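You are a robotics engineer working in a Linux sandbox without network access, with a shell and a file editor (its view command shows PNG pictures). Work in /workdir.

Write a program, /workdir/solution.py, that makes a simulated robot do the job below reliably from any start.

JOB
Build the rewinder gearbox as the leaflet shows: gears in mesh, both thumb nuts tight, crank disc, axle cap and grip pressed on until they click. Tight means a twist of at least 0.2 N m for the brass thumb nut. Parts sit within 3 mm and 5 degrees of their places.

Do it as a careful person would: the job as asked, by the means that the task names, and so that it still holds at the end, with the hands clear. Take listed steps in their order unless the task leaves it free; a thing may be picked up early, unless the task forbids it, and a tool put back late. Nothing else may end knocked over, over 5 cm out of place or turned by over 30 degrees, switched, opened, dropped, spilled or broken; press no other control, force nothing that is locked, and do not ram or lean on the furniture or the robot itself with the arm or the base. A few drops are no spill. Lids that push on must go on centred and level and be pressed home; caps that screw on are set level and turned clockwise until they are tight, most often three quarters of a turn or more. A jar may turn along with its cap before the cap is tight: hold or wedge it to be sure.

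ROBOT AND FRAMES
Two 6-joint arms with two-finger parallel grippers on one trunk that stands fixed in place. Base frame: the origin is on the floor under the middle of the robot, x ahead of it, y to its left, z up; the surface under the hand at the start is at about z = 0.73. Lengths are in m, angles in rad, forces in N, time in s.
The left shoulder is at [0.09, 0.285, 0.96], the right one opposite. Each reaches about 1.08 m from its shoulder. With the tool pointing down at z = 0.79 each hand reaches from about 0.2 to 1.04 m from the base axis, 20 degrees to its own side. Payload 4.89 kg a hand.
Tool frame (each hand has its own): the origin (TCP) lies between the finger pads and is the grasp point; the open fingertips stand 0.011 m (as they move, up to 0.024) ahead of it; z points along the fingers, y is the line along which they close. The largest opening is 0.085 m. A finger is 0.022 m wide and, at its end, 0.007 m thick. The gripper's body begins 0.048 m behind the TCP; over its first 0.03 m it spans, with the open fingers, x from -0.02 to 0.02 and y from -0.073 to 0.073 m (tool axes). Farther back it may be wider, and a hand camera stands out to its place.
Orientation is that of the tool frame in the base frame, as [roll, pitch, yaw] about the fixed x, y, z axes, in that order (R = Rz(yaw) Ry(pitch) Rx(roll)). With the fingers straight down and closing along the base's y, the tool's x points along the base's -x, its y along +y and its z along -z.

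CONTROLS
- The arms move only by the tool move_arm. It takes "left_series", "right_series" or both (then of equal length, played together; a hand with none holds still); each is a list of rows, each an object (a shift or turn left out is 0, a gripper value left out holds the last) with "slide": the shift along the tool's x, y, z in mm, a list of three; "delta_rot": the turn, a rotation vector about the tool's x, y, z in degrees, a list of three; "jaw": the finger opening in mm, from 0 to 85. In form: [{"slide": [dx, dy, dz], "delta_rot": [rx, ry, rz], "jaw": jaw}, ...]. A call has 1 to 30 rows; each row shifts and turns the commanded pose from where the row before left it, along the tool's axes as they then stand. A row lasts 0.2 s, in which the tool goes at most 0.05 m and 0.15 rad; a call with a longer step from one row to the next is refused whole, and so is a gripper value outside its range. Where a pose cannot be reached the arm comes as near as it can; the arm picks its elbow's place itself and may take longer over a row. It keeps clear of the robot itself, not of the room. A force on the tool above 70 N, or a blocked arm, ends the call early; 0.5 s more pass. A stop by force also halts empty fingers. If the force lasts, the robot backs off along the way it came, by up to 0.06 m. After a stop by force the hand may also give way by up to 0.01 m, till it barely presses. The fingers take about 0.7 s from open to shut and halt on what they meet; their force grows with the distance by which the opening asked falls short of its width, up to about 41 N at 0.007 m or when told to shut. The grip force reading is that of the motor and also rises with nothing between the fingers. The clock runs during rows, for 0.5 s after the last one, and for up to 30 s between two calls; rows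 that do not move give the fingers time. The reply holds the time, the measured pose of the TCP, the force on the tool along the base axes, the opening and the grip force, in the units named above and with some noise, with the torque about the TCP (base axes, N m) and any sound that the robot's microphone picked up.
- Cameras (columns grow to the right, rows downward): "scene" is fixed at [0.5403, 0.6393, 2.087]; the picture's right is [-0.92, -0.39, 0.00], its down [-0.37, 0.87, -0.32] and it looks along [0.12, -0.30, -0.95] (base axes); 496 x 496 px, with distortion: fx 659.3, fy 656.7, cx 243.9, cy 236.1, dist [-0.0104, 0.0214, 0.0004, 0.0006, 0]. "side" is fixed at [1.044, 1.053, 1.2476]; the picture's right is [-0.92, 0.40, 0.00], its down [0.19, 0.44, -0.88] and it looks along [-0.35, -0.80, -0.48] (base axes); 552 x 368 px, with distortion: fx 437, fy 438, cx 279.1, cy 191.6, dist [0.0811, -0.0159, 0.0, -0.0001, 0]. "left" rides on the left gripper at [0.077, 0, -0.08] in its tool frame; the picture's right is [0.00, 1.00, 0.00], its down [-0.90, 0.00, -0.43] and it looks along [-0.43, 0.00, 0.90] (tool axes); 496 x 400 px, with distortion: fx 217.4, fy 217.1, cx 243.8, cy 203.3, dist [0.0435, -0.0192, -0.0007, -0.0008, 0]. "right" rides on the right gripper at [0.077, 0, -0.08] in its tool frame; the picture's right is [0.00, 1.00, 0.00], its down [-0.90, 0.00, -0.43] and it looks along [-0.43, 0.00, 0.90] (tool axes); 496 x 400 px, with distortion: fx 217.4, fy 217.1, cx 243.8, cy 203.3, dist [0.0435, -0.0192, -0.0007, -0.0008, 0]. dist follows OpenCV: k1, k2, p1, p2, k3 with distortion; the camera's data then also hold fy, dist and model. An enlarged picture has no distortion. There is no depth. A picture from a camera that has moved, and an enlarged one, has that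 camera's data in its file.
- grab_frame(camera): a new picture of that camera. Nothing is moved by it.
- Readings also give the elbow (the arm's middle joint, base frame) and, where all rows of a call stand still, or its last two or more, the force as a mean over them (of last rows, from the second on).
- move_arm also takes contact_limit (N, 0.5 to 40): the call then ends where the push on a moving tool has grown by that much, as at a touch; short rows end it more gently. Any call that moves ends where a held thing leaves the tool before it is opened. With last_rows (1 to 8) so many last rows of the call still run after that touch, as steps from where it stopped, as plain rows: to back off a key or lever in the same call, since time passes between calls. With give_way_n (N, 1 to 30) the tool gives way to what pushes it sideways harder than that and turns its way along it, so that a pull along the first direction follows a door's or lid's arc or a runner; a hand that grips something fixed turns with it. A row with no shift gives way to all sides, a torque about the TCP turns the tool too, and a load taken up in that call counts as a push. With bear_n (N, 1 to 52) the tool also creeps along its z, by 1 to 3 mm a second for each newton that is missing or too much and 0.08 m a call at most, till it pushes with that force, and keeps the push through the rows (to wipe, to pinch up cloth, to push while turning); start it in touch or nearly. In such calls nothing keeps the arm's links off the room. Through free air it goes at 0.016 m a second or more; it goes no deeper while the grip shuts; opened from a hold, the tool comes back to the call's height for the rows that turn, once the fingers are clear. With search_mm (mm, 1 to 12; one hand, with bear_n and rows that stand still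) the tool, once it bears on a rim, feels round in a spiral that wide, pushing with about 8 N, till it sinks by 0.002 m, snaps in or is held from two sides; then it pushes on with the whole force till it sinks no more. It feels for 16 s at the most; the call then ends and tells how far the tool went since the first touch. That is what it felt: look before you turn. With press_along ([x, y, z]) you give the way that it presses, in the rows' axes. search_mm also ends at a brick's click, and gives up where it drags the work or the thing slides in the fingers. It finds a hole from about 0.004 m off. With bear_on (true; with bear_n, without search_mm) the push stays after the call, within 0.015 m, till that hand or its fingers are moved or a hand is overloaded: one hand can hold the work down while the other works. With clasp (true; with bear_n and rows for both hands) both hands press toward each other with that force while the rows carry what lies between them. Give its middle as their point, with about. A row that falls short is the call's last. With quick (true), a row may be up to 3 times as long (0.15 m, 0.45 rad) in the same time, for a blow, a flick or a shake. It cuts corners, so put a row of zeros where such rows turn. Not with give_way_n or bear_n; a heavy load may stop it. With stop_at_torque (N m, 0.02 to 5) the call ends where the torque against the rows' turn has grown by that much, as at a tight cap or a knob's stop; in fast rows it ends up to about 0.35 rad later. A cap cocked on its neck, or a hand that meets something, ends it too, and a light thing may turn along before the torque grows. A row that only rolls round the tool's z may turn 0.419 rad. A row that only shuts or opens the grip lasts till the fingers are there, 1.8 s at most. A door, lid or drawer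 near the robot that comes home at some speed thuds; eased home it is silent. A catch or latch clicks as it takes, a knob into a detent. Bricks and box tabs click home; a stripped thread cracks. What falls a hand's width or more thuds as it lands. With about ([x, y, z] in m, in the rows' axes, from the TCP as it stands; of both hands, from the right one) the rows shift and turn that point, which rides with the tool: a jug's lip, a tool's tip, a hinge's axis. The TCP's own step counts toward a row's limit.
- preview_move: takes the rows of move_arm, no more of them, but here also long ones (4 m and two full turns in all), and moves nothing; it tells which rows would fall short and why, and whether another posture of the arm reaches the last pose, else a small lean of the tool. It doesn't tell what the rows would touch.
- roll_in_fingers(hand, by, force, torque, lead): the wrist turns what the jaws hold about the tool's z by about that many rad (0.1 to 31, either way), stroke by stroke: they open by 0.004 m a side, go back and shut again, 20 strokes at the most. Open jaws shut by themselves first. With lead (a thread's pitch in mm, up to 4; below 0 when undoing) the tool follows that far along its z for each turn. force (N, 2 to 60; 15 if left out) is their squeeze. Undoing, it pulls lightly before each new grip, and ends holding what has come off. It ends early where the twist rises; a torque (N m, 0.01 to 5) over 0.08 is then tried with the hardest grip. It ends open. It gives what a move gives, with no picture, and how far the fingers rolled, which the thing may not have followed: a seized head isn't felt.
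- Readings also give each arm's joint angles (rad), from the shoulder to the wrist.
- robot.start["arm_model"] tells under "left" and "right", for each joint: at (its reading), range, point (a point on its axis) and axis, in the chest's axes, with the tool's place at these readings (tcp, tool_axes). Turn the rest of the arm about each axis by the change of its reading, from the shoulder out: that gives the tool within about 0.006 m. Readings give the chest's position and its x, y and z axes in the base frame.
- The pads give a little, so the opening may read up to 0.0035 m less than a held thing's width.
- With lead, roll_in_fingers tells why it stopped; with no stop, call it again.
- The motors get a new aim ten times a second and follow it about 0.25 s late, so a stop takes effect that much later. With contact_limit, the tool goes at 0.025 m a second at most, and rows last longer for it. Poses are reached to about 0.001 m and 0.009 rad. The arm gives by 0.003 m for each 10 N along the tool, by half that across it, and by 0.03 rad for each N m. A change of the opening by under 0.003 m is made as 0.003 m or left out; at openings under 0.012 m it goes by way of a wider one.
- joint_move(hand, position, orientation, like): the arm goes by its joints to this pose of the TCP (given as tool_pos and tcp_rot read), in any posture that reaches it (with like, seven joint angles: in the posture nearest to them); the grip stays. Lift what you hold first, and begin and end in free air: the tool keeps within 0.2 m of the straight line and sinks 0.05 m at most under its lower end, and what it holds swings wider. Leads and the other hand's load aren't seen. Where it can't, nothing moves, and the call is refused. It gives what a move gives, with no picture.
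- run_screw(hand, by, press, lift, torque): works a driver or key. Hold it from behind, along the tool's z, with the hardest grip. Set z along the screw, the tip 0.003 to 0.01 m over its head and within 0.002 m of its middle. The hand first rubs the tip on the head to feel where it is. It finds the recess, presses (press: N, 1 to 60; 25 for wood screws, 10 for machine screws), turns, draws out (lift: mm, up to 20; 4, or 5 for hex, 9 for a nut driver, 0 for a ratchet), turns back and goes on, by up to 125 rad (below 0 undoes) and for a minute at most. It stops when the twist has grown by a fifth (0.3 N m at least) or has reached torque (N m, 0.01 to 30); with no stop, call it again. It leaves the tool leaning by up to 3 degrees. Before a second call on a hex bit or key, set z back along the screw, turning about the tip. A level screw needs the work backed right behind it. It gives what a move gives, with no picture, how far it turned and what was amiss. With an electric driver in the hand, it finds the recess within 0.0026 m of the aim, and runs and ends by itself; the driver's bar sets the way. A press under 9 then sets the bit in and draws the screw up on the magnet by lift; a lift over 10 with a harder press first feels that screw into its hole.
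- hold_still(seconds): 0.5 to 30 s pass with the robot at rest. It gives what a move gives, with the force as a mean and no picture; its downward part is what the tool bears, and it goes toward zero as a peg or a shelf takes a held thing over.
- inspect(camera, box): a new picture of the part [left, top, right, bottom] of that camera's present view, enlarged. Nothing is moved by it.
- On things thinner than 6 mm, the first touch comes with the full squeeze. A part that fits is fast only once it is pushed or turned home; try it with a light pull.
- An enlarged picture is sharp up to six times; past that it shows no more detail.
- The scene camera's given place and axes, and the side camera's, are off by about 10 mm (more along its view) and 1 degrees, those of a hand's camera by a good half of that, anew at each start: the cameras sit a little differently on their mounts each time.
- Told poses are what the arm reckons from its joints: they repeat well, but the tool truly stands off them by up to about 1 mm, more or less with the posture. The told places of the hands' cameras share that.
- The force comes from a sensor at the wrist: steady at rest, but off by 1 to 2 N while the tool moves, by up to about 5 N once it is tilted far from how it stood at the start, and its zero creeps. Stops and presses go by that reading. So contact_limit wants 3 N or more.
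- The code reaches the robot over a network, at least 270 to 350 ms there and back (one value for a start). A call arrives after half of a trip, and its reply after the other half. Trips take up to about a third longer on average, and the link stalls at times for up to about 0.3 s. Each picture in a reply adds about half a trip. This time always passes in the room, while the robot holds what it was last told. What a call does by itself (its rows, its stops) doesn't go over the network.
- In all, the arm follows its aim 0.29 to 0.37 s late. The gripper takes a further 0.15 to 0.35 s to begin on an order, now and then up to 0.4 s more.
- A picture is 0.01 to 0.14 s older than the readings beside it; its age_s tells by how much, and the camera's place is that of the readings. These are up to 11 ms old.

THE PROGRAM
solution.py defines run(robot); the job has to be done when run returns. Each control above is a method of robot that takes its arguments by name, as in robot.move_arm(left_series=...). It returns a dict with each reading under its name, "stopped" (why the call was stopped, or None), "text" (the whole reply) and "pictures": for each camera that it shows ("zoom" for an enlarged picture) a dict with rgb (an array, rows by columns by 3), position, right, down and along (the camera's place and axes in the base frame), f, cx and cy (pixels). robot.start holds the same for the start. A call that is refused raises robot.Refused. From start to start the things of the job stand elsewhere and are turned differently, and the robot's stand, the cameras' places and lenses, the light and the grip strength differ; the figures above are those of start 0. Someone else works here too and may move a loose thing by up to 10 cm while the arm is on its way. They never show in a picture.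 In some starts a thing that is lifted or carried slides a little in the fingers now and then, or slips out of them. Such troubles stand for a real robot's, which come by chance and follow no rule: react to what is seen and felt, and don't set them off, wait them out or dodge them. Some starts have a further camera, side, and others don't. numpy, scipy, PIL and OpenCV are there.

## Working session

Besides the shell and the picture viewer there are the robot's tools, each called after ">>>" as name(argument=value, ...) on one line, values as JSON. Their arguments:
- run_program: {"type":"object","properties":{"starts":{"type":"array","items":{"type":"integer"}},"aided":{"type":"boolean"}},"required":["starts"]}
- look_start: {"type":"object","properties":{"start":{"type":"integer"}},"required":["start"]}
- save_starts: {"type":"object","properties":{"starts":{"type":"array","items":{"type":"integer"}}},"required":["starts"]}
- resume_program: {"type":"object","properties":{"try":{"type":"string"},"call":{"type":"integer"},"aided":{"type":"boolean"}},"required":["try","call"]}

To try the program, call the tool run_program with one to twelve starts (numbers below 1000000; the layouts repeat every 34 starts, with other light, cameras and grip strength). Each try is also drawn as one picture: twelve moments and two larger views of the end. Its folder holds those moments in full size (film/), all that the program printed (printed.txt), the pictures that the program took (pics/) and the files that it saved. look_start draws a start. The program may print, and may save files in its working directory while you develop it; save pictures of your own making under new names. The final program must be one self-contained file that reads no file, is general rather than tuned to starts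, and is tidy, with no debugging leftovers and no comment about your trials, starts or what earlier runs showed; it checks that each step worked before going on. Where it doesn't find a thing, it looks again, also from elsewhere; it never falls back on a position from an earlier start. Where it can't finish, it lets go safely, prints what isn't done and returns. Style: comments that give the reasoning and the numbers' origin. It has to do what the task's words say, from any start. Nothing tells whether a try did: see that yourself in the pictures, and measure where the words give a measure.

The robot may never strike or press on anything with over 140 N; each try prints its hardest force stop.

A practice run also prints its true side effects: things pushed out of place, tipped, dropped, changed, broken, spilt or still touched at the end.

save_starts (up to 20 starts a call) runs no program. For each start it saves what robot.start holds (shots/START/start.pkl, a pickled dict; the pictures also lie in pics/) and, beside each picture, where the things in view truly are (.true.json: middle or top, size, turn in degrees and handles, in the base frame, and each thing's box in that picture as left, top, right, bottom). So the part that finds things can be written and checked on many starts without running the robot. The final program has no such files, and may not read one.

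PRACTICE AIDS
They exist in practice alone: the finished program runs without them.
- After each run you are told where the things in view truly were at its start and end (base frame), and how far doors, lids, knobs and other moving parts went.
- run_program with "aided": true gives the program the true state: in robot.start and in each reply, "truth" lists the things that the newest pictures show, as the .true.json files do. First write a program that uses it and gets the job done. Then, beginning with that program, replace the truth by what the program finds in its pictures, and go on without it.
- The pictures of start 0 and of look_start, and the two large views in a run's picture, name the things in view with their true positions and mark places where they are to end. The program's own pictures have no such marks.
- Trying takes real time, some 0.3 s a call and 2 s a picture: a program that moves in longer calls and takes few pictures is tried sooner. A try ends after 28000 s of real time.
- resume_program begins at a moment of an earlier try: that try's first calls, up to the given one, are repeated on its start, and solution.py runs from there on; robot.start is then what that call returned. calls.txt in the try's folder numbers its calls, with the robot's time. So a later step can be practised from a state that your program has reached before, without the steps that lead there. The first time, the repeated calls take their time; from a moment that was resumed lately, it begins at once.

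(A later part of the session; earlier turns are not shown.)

>>> run_program(starts=[138,140,143,145,146,148,149,152,154,155,156,157])

```text
start 138: the program ran to its end; ended at 1515 s after 613 calls; force stops 0; side effects: none; picture: runs/041_start138/film.png
truly, at the start (base frame, m): gearbox base middle [0.785, 0.27, 0.777], turned 30.0 degrees; train gear middle [1.041, 0.478, 0.76], turned -7.0 degrees; short gear spacer middle [0.692, 0.526, 0.734], turned 107.0 degrees; train gear middle [0.972, 0.356, 0.755], turned -120.0 degrees; medium gear spacer middle [0.739, 0.558, 0.739], turned 64.0 degrees; train gear middle [0.919, 0.634, 0.751], turned 117.0 degrees; tall gear spacer middle [0.734, 0.477, 0.755], turned 31.0 degrees; train gear middle [0.656, 0.472, 0.743], turned -66.0 degrees; gearbox pillar middle [0.693, 0.071, 0.761], turned 154.0 degrees; gearbox pillar middle [0.658, -0.03, 0.738], turned 40.0 degrees; gearbox bridge middle [0.674, 0.366, 0.754], turned -135.0 degrees; brass thumb nut middle [0.556, 0.262, 0.748], turned 133.0 degrees; brass thumb nut middle [0.485, 0.164, 0.748], turned 96.0 degrees; crank disc middle [0.506, 0.221, 0.756], turned -139.0 degrees; axle cap middle [0.555, 0.118, 0.749], turned -68.0 degrees; crank grip middle [0.447, 0.146, 0.748], turned -6.0 degrees
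truly, at the end (base frame, m): gearbox base middle [0.783, 0.271, 0.777], turned 29.0 degrees; train gear middle [0.738, 0.246, 0.769], turned 111.0 degrees; short gear spacer middle [0.768, 0.262, 0.755], turned 136.0 degrees; train gear middle [0.768, 0.262, 0.773], turned -99.0 degrees; medium gear spacer middle [0.799, 0.279, 0.76], turned 62.0 degrees; train gear middle [0.798, 0.279, 0.777], turned 115.0 degrees; tall gear spacer middle [0.829, 0.296, 0.765], turned 108.0 degrees; train gear middle [0.829, 0.296, 0.792], turned -53.0 degrees; gearbox pillar middle [0.692, 0.22, 0.769], turned -162.0 degrees; gearbox pillar middle [0.874, 0.321, 0.769], turned -78.0 degrees; gearbox bridge middle [0.784, 0.271, 0.791], turned 29.0 degrees; brass thumb nut middle [0.874, 0.321, 0.8], turned 148.0 degrees; brass thumb nut middle [0.692, 0.22, 0.8], turned 79.0 degrees; crank disc middle [0.829, 0.296, 0.809], turned 36.0 degrees; axle cap middle [0.829, 0.296, 0.812], turned -25.0 degrees; crank grip middle [0.843, 0.306, 0.818], turned 141.0 degrees
The gearbox is built.

start 140: the program ran to its end; ended at 1529 s after 625 calls; force stops 0; side effects: none; picture: runs/041_start140/film.png
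truly, at the start (base frame, m): gearbox base middle [0.766, 0.295, 0.777], turned -135.0 degrees; train gear middle [1.037, 0.496, 0.76], turned -36.0 degrees; short gear spacer middle [0.782, 0.549, 0.746], turned -73.0 degrees; train gear middle [0.861, 0.26, 0.755], turned 9.0 degrees; medium gear spacer middle [0.823, 0.605, 0.737], turned -135.0 degrees; train gear middle [0.989, 0.609, 0.739], turned -168.0 degrees; tall gear spacer middle [0.769, 0.585, 0.743], turned 96.0 degrees; train gear middle [0.902, 0.458, 0.755], turned -29.0 degrees; gearbox pillar middle [0.675, 0.104, 0.761], turned 138.0 degrees; gearbox pillar middle [0.648, 0.054, 0.761], turned -102.0 degrees; gearbox bridge middle [0.674, 0.366, 0.754], turned -135.0 degrees; brass thumb nut middle [0.623, 0.211, 0.748], turned 20.0 degrees; brass thumb nut middle [0.518, 0.259, 0.748], turned 168.0 degrees; crank disc middle [0.562, 0.17, 0.756], turned 122.0 degrees; axle cap middle [0.541, 0.006, 0.737], turned 9.0 degrees; crank grip middle [0.467, 0.078, 0.736], turned -31.0 degrees
truly, at the end (base frame, m): gearbox base middle [0.766, 0.296, 0.777], turned -135.0 degrees; train gear middle [0.803, 0.333, 0.769], turned 88.0 degrees; short gear spacer middle [0.778, 0.309, 0.755], turned -82.0 degrees; train gear middle [0.778, 0.309, 0.773], turned 54.0 degrees; medium gear spacer middle [0.754, 0.284, 0.76], turned -12.0 degrees; train gear middle [0.753, 0.284, 0.777], turned -141.0 degrees; tall gear spacer middle [0.729, 0.26, 0.764], turned 112.0 degrees; train gear middle [0.729, 0.26, 0.791], turned 4.0 degrees; gearbox pillar middle [0.839, 0.369, 0.769], turned -162.0 degrees; gearbox pillar middle [0.692, 0.223, 0.769], turned -42.0 degrees; gearbox bridge middle [0.766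, 0.297, 0.791], turned -135.0 degrees; brass thumb nut middle [0.692, 0.223, 0.8], turned 52.0 degrees; brass thumb nut middle [0.839, 0.369, 0.8], turned -161.0 degrees; crank disc middle [0.729, 0.26, 0.809], turned -131.0 degrees; axle cap middle [0.729, 0.26, 0.812], turned 10.0 degrees; crank grip middle [0.717, 0.247, 0.818], turned -52.0 degrees
The gearbox is built.

start 143: the program ran to its end; ended at 1368 s after 580 calls; force stops 0; side effects: none; picture: runs/041_start143/film.png
truly, at the start (base frame, m): gearbox base middle [0.73, 0.33, 0.777], turned -135.0 degrees; train gear middle [1.021, 0.568, 0.754], turned 28.0 degrees; short gear spacer middle [0.758, 0.593, 0.746], turned 139.0 degrees; train gear middle [0.88, 0.366, 0.755], turned 66.0 degrees; medium gear spacer middle [0.637, 0.511, 0.739], turned -36.0 degrees; train gear middle [0.899, 0.651, 0.751], turned 164.0 degrees; tall gear spacer middle [0.786, 0.47, 0.755], turned 33.0 degrees; train gear middle [0.682, 0.573, 0.743], turned 127.0 degrees; gearbox pillar middle [0.764, 0.266, 0.761], turned 149.0 degrees; gearbox pillar middle [0.565, 0.026, 0.761], turned 8.0 degrees; gearbox bridge middle [0.639, 0.401, 0.754], turned -135.0 degrees; brass thumb nut middle [0.486, 0.313, 0.748], turned 50.0 degrees; brass thumb nut middle [0.462, 0.197, 0.748], turned -58.0 degrees; crank disc middle [0.411, 0.233, 0.756], turned 31.0 degrees; axle cap middle [0.569, 0.097, 0.749], turned -154.0 degrees; crank grip middle [0.497, 0.113, 0.748], turned -116.0 degrees
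truly, at the end (base frame, m): gearbox base middle [0.731, 0.331, 0.777], turned -135.0 degrees; train gear middle [0.767, 0.368, 0.769], turned 130.0 degrees; short gear spacer middle [0.743, 0.343, 0.755], turned 153.0 degrees; train gear middle [0.743, 0.343, 0.773], turned 118.0 degrees; medium gear spacer middle [0.719, 0.318, 0.76], turned 25.0 degrees; train gear middle [0.718, 0.319, 0.777], turned 176.0 degrees; tall gear spacer middle [0.694, 0.294, 0.764], turned 57.0 degrees; train gear middle [0.694, 0.294, 0.792], turned 143.0 degrees; gearbox pillar middle [0.658, 0.257, 0.769], turned -166.0 degrees; gearbox pillar middle [0.804, 0.405, 0.769], turned 84.0 degrees; gearbox bridge middle [0.731, 0.331, 0.791], turned -135.0 degrees; brass thumb nut middle [0.804, 0.404, 0.8], turned 81.0 degrees; brass thumb nut middle [0.657, 0.257, 0.8], turned -12.0 degrees; crank disc middle [0.694, 0.294, 0.809], turned -130.0 degrees; axle cap middle [0.694, 0.294, 0.812], turned -94.0 degrees; crank grip middle [0.683, 0.281, 0.818], turned 149.0 degrees
The gearbox is built.

start 145: the program ran to its end; ended at 1508 s after 647 calls; force stops 0; side effects: none; picture: runs/041_start145/film.png
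truly, at the start (base frame, m): gearbox base middle [0.877, 0.215, 0.777], turned -160.0 degrees; train gear middle [1.018, 0.44, 0.76], turned 62.0 degrees; short gear spacer middle [0.95, 0.45, 0.746], turned 53.0 degrees; train gear middle [1.037, 0.296, 0.755], turned -157.0 degrees; medium gear spacer middle [0.82, 0.314, 0.751], turned 70.0 degrees; train gear middle [0.988, 0.577, 0.748], turned -150.0 degrees; tall gear spacer middle [0.75, 0.433, 0.743], turned -166.0 degrees; train gear middle [0.801, 0.465, 0.749], turned -151.0 degrees; gearbox pillar middle [0.812, 0.047, 0.761], turned -170.0 degrees; gearbox pillar middle [0.675, -0.091, 0.761], turned -85.0 degrees; gearbox bridge middle [0.745, 0.295, 0.754], turned -135.0 degrees; brass thumb nut middle [0.658, 0.158, 0.748], turned 82.0 degrees; brass thumb nut middle [0.566, -0.029, 0.737], turned -49.0 degrees; crank disc middle [0.648, -0.032, 0.756], turned 128.0 degrees; axle cap middle [0.597, -0.074, 0.737], turned -4.0 degrees; crank grip middle [0.562, 0.135, 0.748], turned -4.0 degrees
truly, at the end (base frame, m): gearbox base middle [0.869, 0.226, 0.777], turned -138.0 degrees; train gear middle [0.908, 0.261, 0.769], turned -169.0 degrees; short gear spacer middle [0.883, 0.238, 0.755], turned 77.0 degrees; train gear middle [0.882, 0.238, 0.773], turned -39.0 degrees; medium gear spacer middle [0.857, 0.215, 0.76], turned 143.0 degrees; train gear middle [0.857, 0.215, 0.777], turned 124.0 degrees; tall gear spacer middle [0.831, 0.192, 0.765], turned -138.0 degrees; train gear middle [0.831, 0.192, 0.792], turned -127.0 degrees; gearbox pillar middle [0.792, 0.157, 0.769], turned -113.0 degrees; gearbox pillar middle [0.947, 0.296, 0.769], turned -13.0 degrees; gearbox bridge middle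 [0.869, 0.227, 0.791], turned -138.0 degrees; brass thumb nut middle [0.947, 0.296, 0.8], turned 127.0 degrees; brass thumb nut middle [0.792, 0.157, 0.8], turned -51.0 degrees; crank disc middle [0.831, 0.192, 0.809], turned -135.0 degrees; axle cap middle [0.831, 0.192, 0.812], turned 68.0 degrees; crank grip middle [0.818, 0.18, 0.818], turned 150.0 degrees
The gearbox is built.

start 146: the program ran to its end; ended at 1552 s after 649 calls; force stops 0; side effects: none; picture: runs/041_start146/film.png
truly, at the start (base frame, m): gearbox base middle [0.771, 0.41, 0.777], turned -138.0 degrees; train gear middle [1.013, 0.564, 0.76], turned -51.0 degrees; short gear spacer middle [0.881, 0.679, 0.746], turned -33.0 degrees; train gear middle [0.948, 0.418, 0.755], turned -83.0 degrees; medium gear spacer middle [0.846, 0.569, 0.751], turned 166.0 degrees; train gear middle [0.987, 0.683, 0.75], turned -154.0 degrees; tall gear spacer middle [0.805, 0.67, 0.743], turned -71.0 degrees; train gear middle [0.759, 0.639, 0.749], turned -37.0 degrees; gearbox pillar middle [0.82, 0.272, 0.761], turned 75.0 degrees; gearbox pillar middle [0.654, 0.148, 0.761], turned 122.0 degrees; gearbox bridge middle [0.709, 0.472, 0.754], turned -135.0 degrees; brass thumb nut middle [0.584, 0.421, 0.748], turned 102.0 degrees; brass thumb nut middle [0.635, 0.263, 0.748], turned 47.0 degrees; crank disc middle [0.547, 0.124, 0.75], turned 50.0 degrees; axle cap middle [0.487, 0.224, 0.749], turned 109.0 degrees; crank grip middle [0.48, 0.268, 0.748], turned 109.0 degrees
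truly, at the end (base frame, m): gearbox base middle [0.772, 0.41, 0.777], turned -138.0 degrees; train gear middle [0.81, 0.445, 0.769], turned 62.0 degrees; short gear spacer middle [0.785, 0.422, 0.755], turned -17.0 degrees; train gear middle [0.785, 0.422, 0.773], turned -55.0 degrees; medium gear spacer middle [0.759, 0.399, 0.76], turned -173.0 degrees; train gear middle [0.759, 0.399, 0.777], turned -54.0 degrees; tall gear spacer middle [0.734, 0.376, 0.764], turned -58.0 degrees; train gear middle [0.733, 0.376, 0.791], turned -38.0 degrees; gearbox pillar middle [0.695, 0.341, 0.769], turned 117.0 degrees; gearbox pillar middle [0.85, 0.48, 0.769], turned 179.0 degrees; gearbox bridge middle [0.772, 0.411, 0.791], turned -138.0 degrees; brass thumb nut middle [0.849, 0.48, 0.8], turned 115.0 degrees; brass thumb nut middle [0.694, 0.341, 0.8], turned 72.0 degrees; crank disc middle [0.733, 0.376, 0.809], turned -137.0 degrees; axle cap middle [0.733, 0.376, 0.812], turned 167.0 degrees; crank grip middle [0.721, 0.364, 0.818], turned 167.0 degrees
The gearbox is built.

start 148: the program ran to its end; ended at 1413 s after 596 calls; force stops 0; side effects: none; picture: runs/041_start148/film.png
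truly, at the start (base frame, m): gearbox base middle [0.798, 0.359, 0.777], turned -134.0 degrees; train gear middle [1.066, 0.606, 0.748], turned 165.0 degrees; short gear spacer middle [0.865, 0.621, 0.746], turned 138.0 degrees; train gear middle [0.894, 0.304, 0.755], turned -67.0 degrees; medium gear spacer middle [0.844, 0.486, 0.751], turned 125.0 degrees; train gear middle [1.006, 0.534, 0.75], turned -164.0 degrees; tall gear spacer middle [0.93, 0.511, 0.755], turned -155.0 degrees; train gear middle [0.738, 0.548, 0.743], turned -138.0 degrees; gearbox pillar middle [0.762, 0.188, 0.761], turned -141.0 degrees; gearbox pillar middle [0.725, 0.081, 0.761], turned -109.0 degrees; gearbox bridge middle [0.709, 0.401, 0.754], turned -135.0 degrees; brass thumb nut middle [0.653, 0.279, 0.748], turned -175.0 degrees; brass thumb nut middle [0.546, 0.296, 0.748], turned 78.0 degrees; crank disc middle [0.602, 0.055, 0.756], turned 123.0 degrees; axle cap middle [0.547, 0.225, 0.749], turned -81.0 degrees; crank grip middle [0.682, 0.119, 0.748], turned -84.0 degrees
truly, at the end (base frame, m): gearbox base middle [0.798, 0.359, 0.777], turned -134.0 degrees; train gear middle [0.834, 0.396, 0.769], turned -60.0 degrees; short gear spacer middle [0.81, 0.372, 0.755], turned 151.0 degrees; train gear middle [0.81, 0.372, 0.773], turned -14.0 degrees; medium gear spacer middle [0.786, 0.347, 0.76], turned -124.0 degrees; train gear middle [0.786, 0.347, 0.777], turned -35.0 degrees; tall gear spacer middle [0.762, 0.322, 0.765], turned -121.0 degrees; train gear middle [0.762, 0.322, 0.792], turned -99.0 degrees; gearbox pillar middle [0.87, 0.434, 0.769], turned -80.0 degrees; gearbox pillar middle [0.725, 0.285, 0.769], turned -48.0 degrees; gearbox bridge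 middle [0.798, 0.36, 0.791], turned -134.0 degrees; brass thumb nut middle [0.725, 0.285, 0.8], turned -144.0 degrees; brass thumb nut middle [0.87, 0.434, 0.8], turned 110.0 degrees; crank disc middle [0.762, 0.322, 0.809], turned -132.0 degrees; axle cap middle [0.761, 0.322, 0.812], turned -34.0 degrees; crank grip middle [0.75, 0.309, 0.818], turned 152.0 degrees
The gearbox is built.

start 149: the program ran to its end; ended at 1528 s after 619 calls; force stops 0; side effects: none; picture: runs/041_start149/film.png
truly, at the start (base frame, m): gearbox base middle [0.837, 0.224, 0.777], turned -135.0 degrees; train gear middle [1.053, 0.494, 0.76], turned 160.0 degrees; short gear spacer middle [0.768, 0.376, 0.746], turned -61.0 degrees; train gear middle [0.921, 0.176, 0.755], turned -76.0 degrees; medium gear spacer middle [0.853, 0.47, 0.751], turned -91.0 degrees; train gear middle [0.989, 0.552, 0.75], turned -55.0 degrees; tall gear spacer middle [0.939, 0.445, 0.755], turned 94.0 degrees; train gear middle [0.876, 0.398, 0.755], turned 154.0 degrees; gearbox pillar middle [0.851, 0.098, 0.761], turned 153.0 degrees; gearbox pillar middle [0.727, 0.008, 0.761], turned -135.0 degrees; gearbox bridge middle [0.745, 0.295, 0.754], turned -135.0 degrees; brass thumb nut middle [0.628, 0.313, 0.737], turned -76.0 degrees; brass thumb nut middle [0.642, -0.045, 0.748], turned 90.0 degrees; crank disc middle [0.518, 0.064, 0.756], turned 124.0 degrees; axle cap middle [0.547, 0.129, 0.749], turned -26.0 degrees; crank grip middle [0.633, 0.123, 0.748], turned 83.0 degrees
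truly, at the end (base frame, m): gearbox base middle [0.835, 0.223, 0.777], turned -136.0 degrees; train gear middle [0.872, 0.259, 0.769], turned -81.0 degrees; short gear spacer middle [0.847, 0.235, 0.755], turned 32.0 degrees; train gear middle [0.848, 0.235, 0.773], turned -20.0 degrees; medium gear spacer middle [0.822, 0.21, 0.76], turned -101.0 degrees; train gear middle [0.822, 0.211, 0.777], turned -37.0 degrees; tall gear spacer middle [0.798, 0.186, 0.764], turned 124.0 degrees; train gear middle [0.798, 0.187, 0.791], turned -174.0 degrees; gearbox pillar middle [0.76, 0.15, 0.769], turned -148.0 degrees; gearbox pillar middle [0.909, 0.295, 0.769], turned -75.0 degrees; gearbox bridge middle [0.835, 0.223, 0.791], turned -136.0 degrees; brass thumb nut middle [0.909, 0.295, 0.8], turned -53.0 degrees; brass thumb nut middle [0.761, 0.15, 0.8], turned 145.0 degrees; crank disc middle [0.798, 0.187, 0.809], turned -134.0 degrees; axle cap middle [0.798, 0.186, 0.812], turned 33.0 degrees; crank grip middle [0.786, 0.174, 0.818], turned 117.0 degrees
The gearbox is built.

start 152: the program ran to its end; ended at 1651 s after 753 calls; force stops 0; side effects: none; picture: runs/041_start152/film.png
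truly, at the start (base frame, m): gearbox base middle [0.773, 0.301, 0.777], turned -135.0 degrees; train gear middle [1.063, 0.454, 0.76], turned 158.0 degrees; short gear spacer middle [0.813, 0.561, 0.735], turned -96.0 degrees; train gear middle [0.931, 0.272, 0.755], turned 127.0 degrees; medium gear spacer middle [0.756, 0.479, 0.739], turned -124.0 degrees; train gear middle [0.869, 0.599, 0.745], turned 36.0 degrees; tall gear spacer middle [0.776, 0.544, 0.743], turned -86.0 degrees; train gear middle [0.919, 0.397, 0.755], turned 122.0 degrees; gearbox pillar middle [0.89, 0.196, 0.761], turned 88.0 degrees; gearbox pillar middle [0.705, 0.012, 0.761], turned 171.0 degrees; gearbox bridge middle [0.709, 0.33, 0.754], turned -135.0 degrees; brass thumb nut middle [0.684, 0.129, 0.748], turned -135.0 degrees; brass thumb nut middle [0.483, 0.103, 0.748], turned -126.0 degrees; crank disc middle [0.504, 0.194, 0.756], turned -92.0 degrees; axle cap middle [0.576, 0.004, 0.749], turned -25.0 degrees; crank grip middle [0.613, 0.106, 0.748], turned 35.0 degrees
truly, at the end (base frame, m): gearbox base middle [0.772, 0.301, 0.777], turned -135.0 degrees; train gear middle [0.808, 0.339, 0.769], turned -166.0 degrees; short gear spacer middle [0.784, 0.314, 0.755], turned -65.0 degrees; train gear middle [0.784, 0.314, 0.773], turned -179.0 degrees; medium gear spacer middle [0.76, 0.289, 0.76], turned -34.0 degrees; train gear middle [0.759, 0.289, 0.777], turned 60.0 degrees; tall gear spacer middle [0.735, 0.265, 0.765], turned -55.0 degrees; train gear middle [0.735, 0.265, 0.792], turned 161.0 degrees; gearbox pillar middle [0.698, 0.228, 0.769], turned 133.0 degrees; gearbox pillar middle [0.845, 0.375, 0.769], turned -128.0 degrees; gearbox bridge middle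 [0.772, 0.301, 0.791], turned -135.0 degrees; brass thumb nut middle [0.845, 0.375, 0.8], turned -44.0 degrees; brass thumb nut middle [0.699, 0.228, 0.8], turned -73.0 degrees; crank disc middle [0.735, 0.265, 0.809], turned -132.0 degrees; axle cap middle [0.735, 0.265, 0.812], turned 51.0 degrees; crank grip middle [0.724, 0.252, 0.818], turned 43.0 degrees
The gearbox is built.

start 154: the program ran to its end; ended at 1438 s after 597 calls; force stops 0; side effects: none; picture: runs/041_start154/film.png
truly, at the start (base frame, m): gearbox base middle [0.766, 0.366, 0.777], turned -135.0 degrees; train gear middle [0.971, 0.692, 0.754], turned 0.0 degrees; short gear spacer middle [0.781, 0.533, 0.746], turned -17.0 degrees; train gear middle [0.832, 0.286, 0.755], turned 143.0 degrees; medium gear spacer middle [0.764, 0.63, 0.737], turned -136.0 degrees; train gear middle [0.98, 0.502, 0.75], turned -35.0 degrees; tall gear spacer middle [0.643, 0.536, 0.743], turned 6.0 degrees; train gear middle [0.856, 0.518, 0.755], turned -162.0 degrees; gearbox pillar middle [0.697, 0.145, 0.761], turned 11.0 degrees; gearbox pillar middle [0.654, 0.091, 0.761], turned -100.0 degrees; gearbox bridge middle [0.674, 0.436, 0.754], turned -135.0 degrees; brass thumb nut middle [0.564, 0.34, 0.748], turned -90.0 degrees; brass thumb nut middle [0.509, 0.089, 0.737], turned -74.0 degrees; crank disc middle [0.431, 0.249, 0.756], turned -178.0 degrees; axle cap middle [0.554, 0.269, 0.749], turned -78.0 degrees; crank grip middle [0.578, 0.151, 0.748], turned -69.0 degrees
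truly, at the end (base frame, m): gearbox base middle [0.766, 0.366, 0.777], turned -135.0 degrees; train gear middle [0.803, 0.403, 0.769], turned 99.0 degrees; short gear spacer middle [0.778, 0.378, 0.755], turned 11.0 degrees; train gear middle [0.779, 0.378, 0.773], turned -173.0 degrees; medium gear spacer middle [0.754, 0.354, 0.76], turned -138.0 degrees; train gear middle [0.754, 0.354, 0.777], turned -16.0 degrees; tall gear spacer middle [0.73, 0.329, 0.764], turned 20.0 degrees; train gear middle [0.73, 0.33, 0.791], turned -122.0 degrees; gearbox pillar middle [0.693, 0.292, 0.769], turned 71.0 degrees; gearbox pillar middle [0.84, 0.44, 0.769], turned -38.0 degrees; gearbox bridge middle [0.767, 0.366, 0.791], turned -135.0 degrees; brass thumb nut middle [0.84, 0.44, 0.8], turned -60.0 degrees; brass thumb nut middle [0.693, 0.292, 0.8], turned -62.0 degrees; crank disc middle [0.73, 0.33, 0.809], turned -130.0 degrees; axle cap middle [0.73, 0.329, 0.812], turned -33.0 degrees; crank grip middle [0.719, 0.316, 0.818], turned 150.0 degrees
The gearbox is built.

start 155: the program ran to its end; ended at 1721 s after 725 calls; force stops 0; side effects: none; picture: runs/041_start155/film.png
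truly, at the start (base frame, m): gearbox base middle [0.801, 0.26, 0.777], turned -135.0 degrees; train gear middle [1.065, 0.434, 0.76], turned -70.0 degrees; short gear spacer middle [0.81, 0.38, 0.746], turned -163.0 degrees; train gear middle [1.012, 0.353, 0.755], turned -117.0 degrees; medium gear spacer middle [0.866, 0.579, 0.737], turned -135.0 degrees; train gear middle [1.008, 0.513, 0.75], turned 28.0 degrees; tall gear spacer middle [0.769, 0.486, 0.743], turned -28.0 degrees; train gear middle [0.846, 0.433, 0.755], turned -86.0 degrees; gearbox pillar middle [0.762, 0.061, 0.761], turned 174.0 degrees; gearbox pillar middle [0.663, -0.016, 0.761], turned 51.0 degrees; gearbox bridge middle [0.709, 0.33, 0.754], turned -135.0 degrees; brass thumb nut middle [0.614, 0.324, 0.742], turned 5.0 degrees; brass thumb nut middle [0.47, 0.116, 0.748], turned 156.0 degrees; crank disc middle [0.543, 0.023, 0.756], turned -10.0 degrees; axle cap middle [0.561, 0.216, 0.749], turned -147.0 degrees; crank grip middle [0.592, 0.136, 0.748], turned 20.0 degrees
truly, at the end (base frame, m): gearbox base middle [0.8, 0.259, 0.777], turned -135.0 degrees; train gear middle [0.836, 0.296, 0.769], turned 43.0 degrees; short gear spacer middle [0.812, 0.271, 0.755], turned -77.0 degrees; train gear middle [0.812, 0.271, 0.773], turned 32.0 degrees; medium gear spacer middle [0.787, 0.247, 0.76], turned 138.0 degrees; train gear middle [0.787, 0.247, 0.777], turned 137.0 degrees; tall gear spacer middle [0.763, 0.223, 0.765], turned 55.0 degrees; train gear middle [0.763, 0.222, 0.792], turned -51.0 degrees; gearbox pillar middle [0.726, 0.185, 0.769], turned -81.0 degrees; gearbox pillar middle [0.873, 0.332, 0.769], turned 124.0 degrees; gearbox bridge middle [0.8,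 0.259, 0.791], turned -135.0 degrees; brass thumb nut middle [0.726, 0.185, 0.8], turned 150.0 degrees; brass thumb nut middle [0.873, 0.332, 0.8], turned -158.0 degrees; crank disc middle [0.763, 0.222, 0.809], turned -130.0 degrees; axle cap middle [0.763, 0.222, 0.812], turned -87.0 degrees; crank grip middle [0.752, 0.209, 0.818], turned 143.0 degrees
The gearbox is built.

start 156: the program ran to its end; ended at 1454 s after 645 calls; force stops 0; side effects: none; picture: runs/041_start156/film.png
truly, at the start (base frame, m): gearbox base middle [0.875, 0.218, 0.777], turned 19.0 degrees; train gear middle [1.039, 0.432, 0.76], turned -148.0 degrees; short gear spacer middle [0.808, 0.454, 0.734], turned 32.0 degrees; train gear middle [1.035, 0.326, 0.755], turned -117.0 degrees; medium gear spacer middle [0.84, 0.516, 0.739], turned 51.0 degrees; train gear middle [0.97, 0.53, 0.75], turned 58.0 degrees; tall gear spacer middle [0.747, 0.363, 0.755], turned 24.0 degrees; train gear middle [0.901, 0.445, 0.755], turned -54.0 degrees; gearbox pillar middle [0.762, -0.016, 0.761], turned -163.0 degrees; gearbox pillar middle [0.684, -0.035, 0.761], turned -99.0 degrees; gearbox bridge middle [0.745, 0.295, 0.754], turned -135.0 degrees; brass thumb nut middle [0.704, 0.11, 0.748], turned -45.0 degrees; brass thumb nut middle [0.576, 0.202, 0.748], turned -116.0 degrees; crank disc middle [0.568, 0.016, 0.756], turned 128.0 degrees; axle cap middle [0.587, 0.102, 0.749], turned -113.0 degrees; crank grip middle [0.725, 0.04, 0.748], turned -127.0 degrees
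truly, at the end (base frame, m): gearbox base middle [0.848, 0.227, 0.777], turned 22.0 degrees; train gear middle [0.799, 0.207, 0.769], turned -31.0 degrees; short gear spacer middle [0.831, 0.22, 0.755], turned 100.0 degrees; train gear middle [0.832, 0.22, 0.773], turned -4.0 degrees; medium gear spacer middle [0.864, 0.233, 0.76], turned 56.0 degrees; train gear middle [0.863, 0.234, 0.777], turned 67.0 degrees; tall gear spacer middle [0.896, 0.246, 0.765], turned 55.0 degrees; train gear middle [0.896, 0.247, 0.792], turned -14.0 degrees; gearbox pillar middle [0.944, 0.266, 0.769], turned -110.0 degrees; gearbox pillar middle [0.752, 0.188, 0.769], turned -46.0 degrees; gearbox bridge middle [0.848, 0.227, 0.791], turned 22.0 degrees; brass thumb nut middle [0.944, 0.266, 0.8], turned -41.0 degrees; brass thumb nut middle [0.751, 0.187, 0.8], turned -98.0 degrees; crank disc middle [0.896, 0.247, 0.809], turned 21.0 degrees; axle cap middle [0.896, 0.247, 0.812], turned -76.0 degrees; crank grip middle [0.912, 0.253, 0.818], turned 130.0 degrees
The gearbox is built.

start 157: the program ran to its end; ended at 1582 s after 665 calls; force stops 0; side effects: none; picture: runs/041_start157/film.png
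truly, at the start (base frame, m): gearbox base middle [0.73, 0.33, 0.777], turned -135.0 degrees; train gear middle [0.841, 0.695, 0.757], turned -56.0 degrees; short gear spacer middle [0.78, 0.643, 0.737], turned 45.0 degrees; train gear middle [0.836, 0.304, 0.755], turned 141.0 degrees; medium gear spacer middle [0.771, 0.586, 0.751], turned -72.0 degrees; train gear middle [0.914, 0.623, 0.75], turned 144.0 degrees; tall gear spacer middle [0.782, 0.665, 0.743], turned -131.0 degrees; train gear middle [0.818, 0.477, 0.755], turned 135.0 degrees; gearbox pillar middle [0.87, 0.349, 0.761], turned 65.0 degrees; gearbox pillar middle [0.618, 0.102, 0.761], turned -85.0 degrees; gearbox bridge middle [0.639, 0.401, 0.754], turned -135.0 degrees; brass thumb nut middle [0.528, 0.466, 0.737], turned -91.0 degrees; brass thumb nut middle [0.56, 0.185, 0.748], turned 83.0 degrees; crank disc middle [0.455, 0.264, 0.756], turned -46.0 degrees; axle cap middle [0.629, 0.158, 0.749], turned 26.0 degrees; crank grip middle [0.563, 0.134, 0.748], turned 49.0 degrees
truly, at the end (base frame, m): gearbox base middle [0.73, 0.331, 0.777], turned -135.0 degrees; train gear middle [0.767, 0.367, 0.769], turned -46.0 degrees; short gear spacer middle [0.743, 0.343, 0.755], turned -96.0 degrees; train gear middle [0.743, 0.343, 0.773], turned -175.0 degrees; medium gear spacer middle [0.718, 0.319, 0.76], turned -56.0 degrees; train gear middle [0.718, 0.318, 0.777], turned -175.0 degrees; tall gear spacer middle [0.694, 0.294, 0.764], turned 178.0 degrees; train gear middle [0.694, 0.294, 0.791], turned 167.0 degrees; gearbox pillar middle [0.657, 0.257, 0.769], turned 110.0 degrees; gearbox pillar middle [0.804, 0.405, 0.769], turned -25.0 degrees; gearbox bridge middle [0.731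, 0.331, 0.791], turned -135.0 degrees; brass thumb nut middle [0.804, 0.404, 0.8], turned -75.0 degrees; brass thumb nut middle [0.657, 0.257, 0.8], turned 141.0 degrees; crank disc middle [0.694, 0.294, 0.809], turned -132.0 degrees; axle cap middle [0.694, 0.294, 0.812], turned 86.0 degrees; crank grip middle [0.682, 0.281, 0.818], turned 149.0 degrees
The gearbox is built.
```

View /workdir/runs/041_start152/film.png

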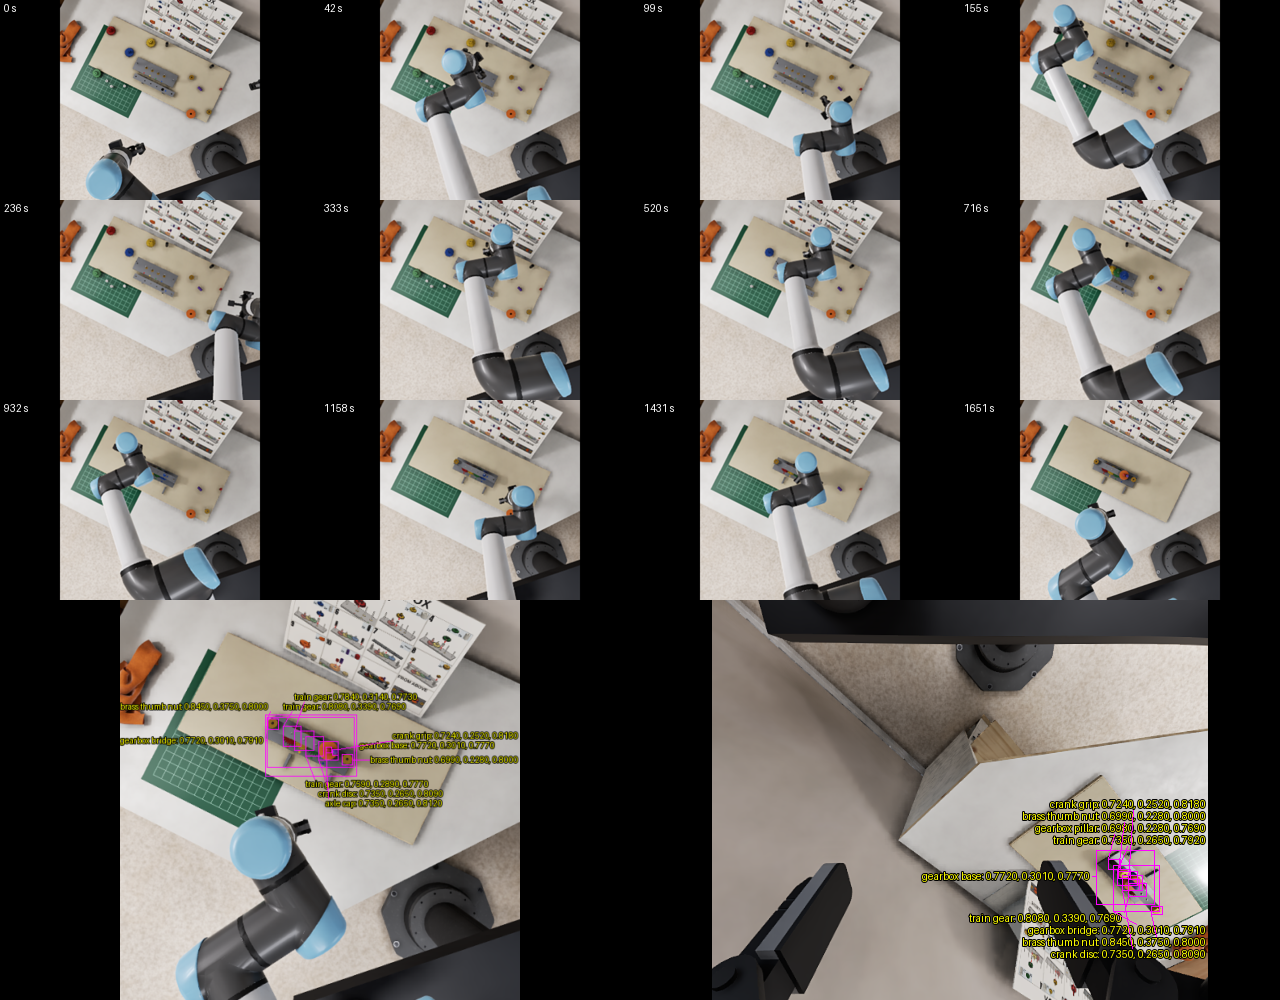

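```bash
cd /workdir; ls runs/041_start152; head -c 1500 runs/041_start152/calls.txt; echo; grep -c . runs/041_start152/calls.txt; cat runs/041_start152/printed.txt; ls runs/041_start152/pics | head; grep -i -h -E "heard|thud|left the tool" runs/041_start*/calls.txt | cut -c1-200 | head
```

```text
calls.txt
film
film.png
pics
printed.txt
solution.py
1 3.8 s move_arm
2 6.7 s move_arm
3 7.0 s inspect
4 7.4 s inspect
5 7.8 s inspect
6 8.3 s inspect
7 8.8 s inspect
8 9.2 s inspect
9 9.7 s inspect
10 10.2 s inspect
11 10.6 s inspect
12 11.1 s inspect
13 11.5 s inspect
14 12.0 s inspect
15 12.4 s inspect
16 12.9 s inspect
17 13.3 s inspect
18 13.8 s inspect
19 14.2 s inspect
20 24.2 s move_arm
21 24.5 s inspect
22 27.2 s move_arm
23 27.5 s inspect
24 29.6 s move_arm
25 29.9 s inspect
26 32.5 s move_arm
27 32.8 s inspect
28 34.8 s move_arm
29 35.1 s inspect
30 39.1 s move_arm
31 39.4 s inspect
32 41.5 s move_arm
33 41.8 s inspect
34 45.6 s move_arm
35 46.0 s inspect
36 48.1 s move_arm
37 48.4 s inspect
38 54.1 s move_arm
39 54.4 s inspect
40 58.3 s move_arm
41 58.6 s inspect
42 62.1 s move_arm
43 62.5 s inspect
44 65.0 s move_arm
45 65.3 s inspect
46 79.3 s move_arm
47 79.5 s inspect
48 82.3 s move_arm
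49 82.6 s inspect
50 87.3 s move_arm
51 87.6 s inspect
52 90.1 s move_arm
53 90.4 s inspect
54 99.5 s move_arm
55 99.8 s inspect
56 102.4 s move_arm
57 102.6 s inspect
58 108.5 s move_arm
59 108.8 s inspect
60 111.5 s move_arm
61 111.8 s inspect
62 118.5 s move_arm
63 118.8 s inspect
64 122.6 s move_arm
65 122.9 s inspect
66 128.5 s move_arm
67 128.8 s inspect
68 132.5 s move_arm
69 132.8 s inspect
70 135.9 s move_arm
71 136.3 s inspect
72 138.9 s move_arm
73 139.2 s inspect
74 145.3 s move_arm
75 145.6 s inspect
76 148.9 s move_arm
77 149.3 s inspect
78 155.0 s move_arm
79 155.3 s inspect
80 157.6 s move_arm
81 158.0 s inspect
8
753
The gearbox is built.
000_left.json
000_left.png
000_right.json
000_right.png
000_scene.json
000_scene.png
000_side.json
000_side.png
004_zoom.json
004_zoom.png
```

```bash
cd /workdir; grep -n "rest()" src/*.py; for d in runs/041_start*; do echo "$d: calls $(wc -l < $d/calls.txt) rolls $(grep -c roll_in $d/calls.txt) recoveries at: $(grep hold_still $d/calls.txt | awk '{printf "%s(%ss) ",$1,$2}')"; done; cmp solution.py runs/041_start138/solution.py && echo same; cp solution.py w/final_041.py
```

```text
src/90_builder.py:286:        arm.rest()
runs/041_start138: calls 613 rolls 6 recoveries at: 
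runs/041_start140: calls 625 rolls 6 recoveries at: 
runs/041_start143: calls 580 rolls 6 recoveries at: 
runs/041_start145: calls 647 rolls 6 recoveries at: 
runs/041_start146: calls 649 rolls 6 recoveries at: 577(1419.2s) 
runs/041_start148: calls 596 rolls 6 recoveries at: 
runs/041_start149: calls 619 rolls 6 recoveries at: 
runs/041_start152: calls 753 rolls 6 recoveries at: 270(551.9s) 452(879.5s) 674(1501.6s) 
runs/041_start154: calls 597 rolls 6 recoveries at: 
runs/041_start155: calls 725 rolls 6 recoveries at: 390(832.6s) 
runs/041_start156: calls 645 rolls 6 recoveries at: 
runs/041_start157: calls 665 rolls 6 recoveries at: 
same
```

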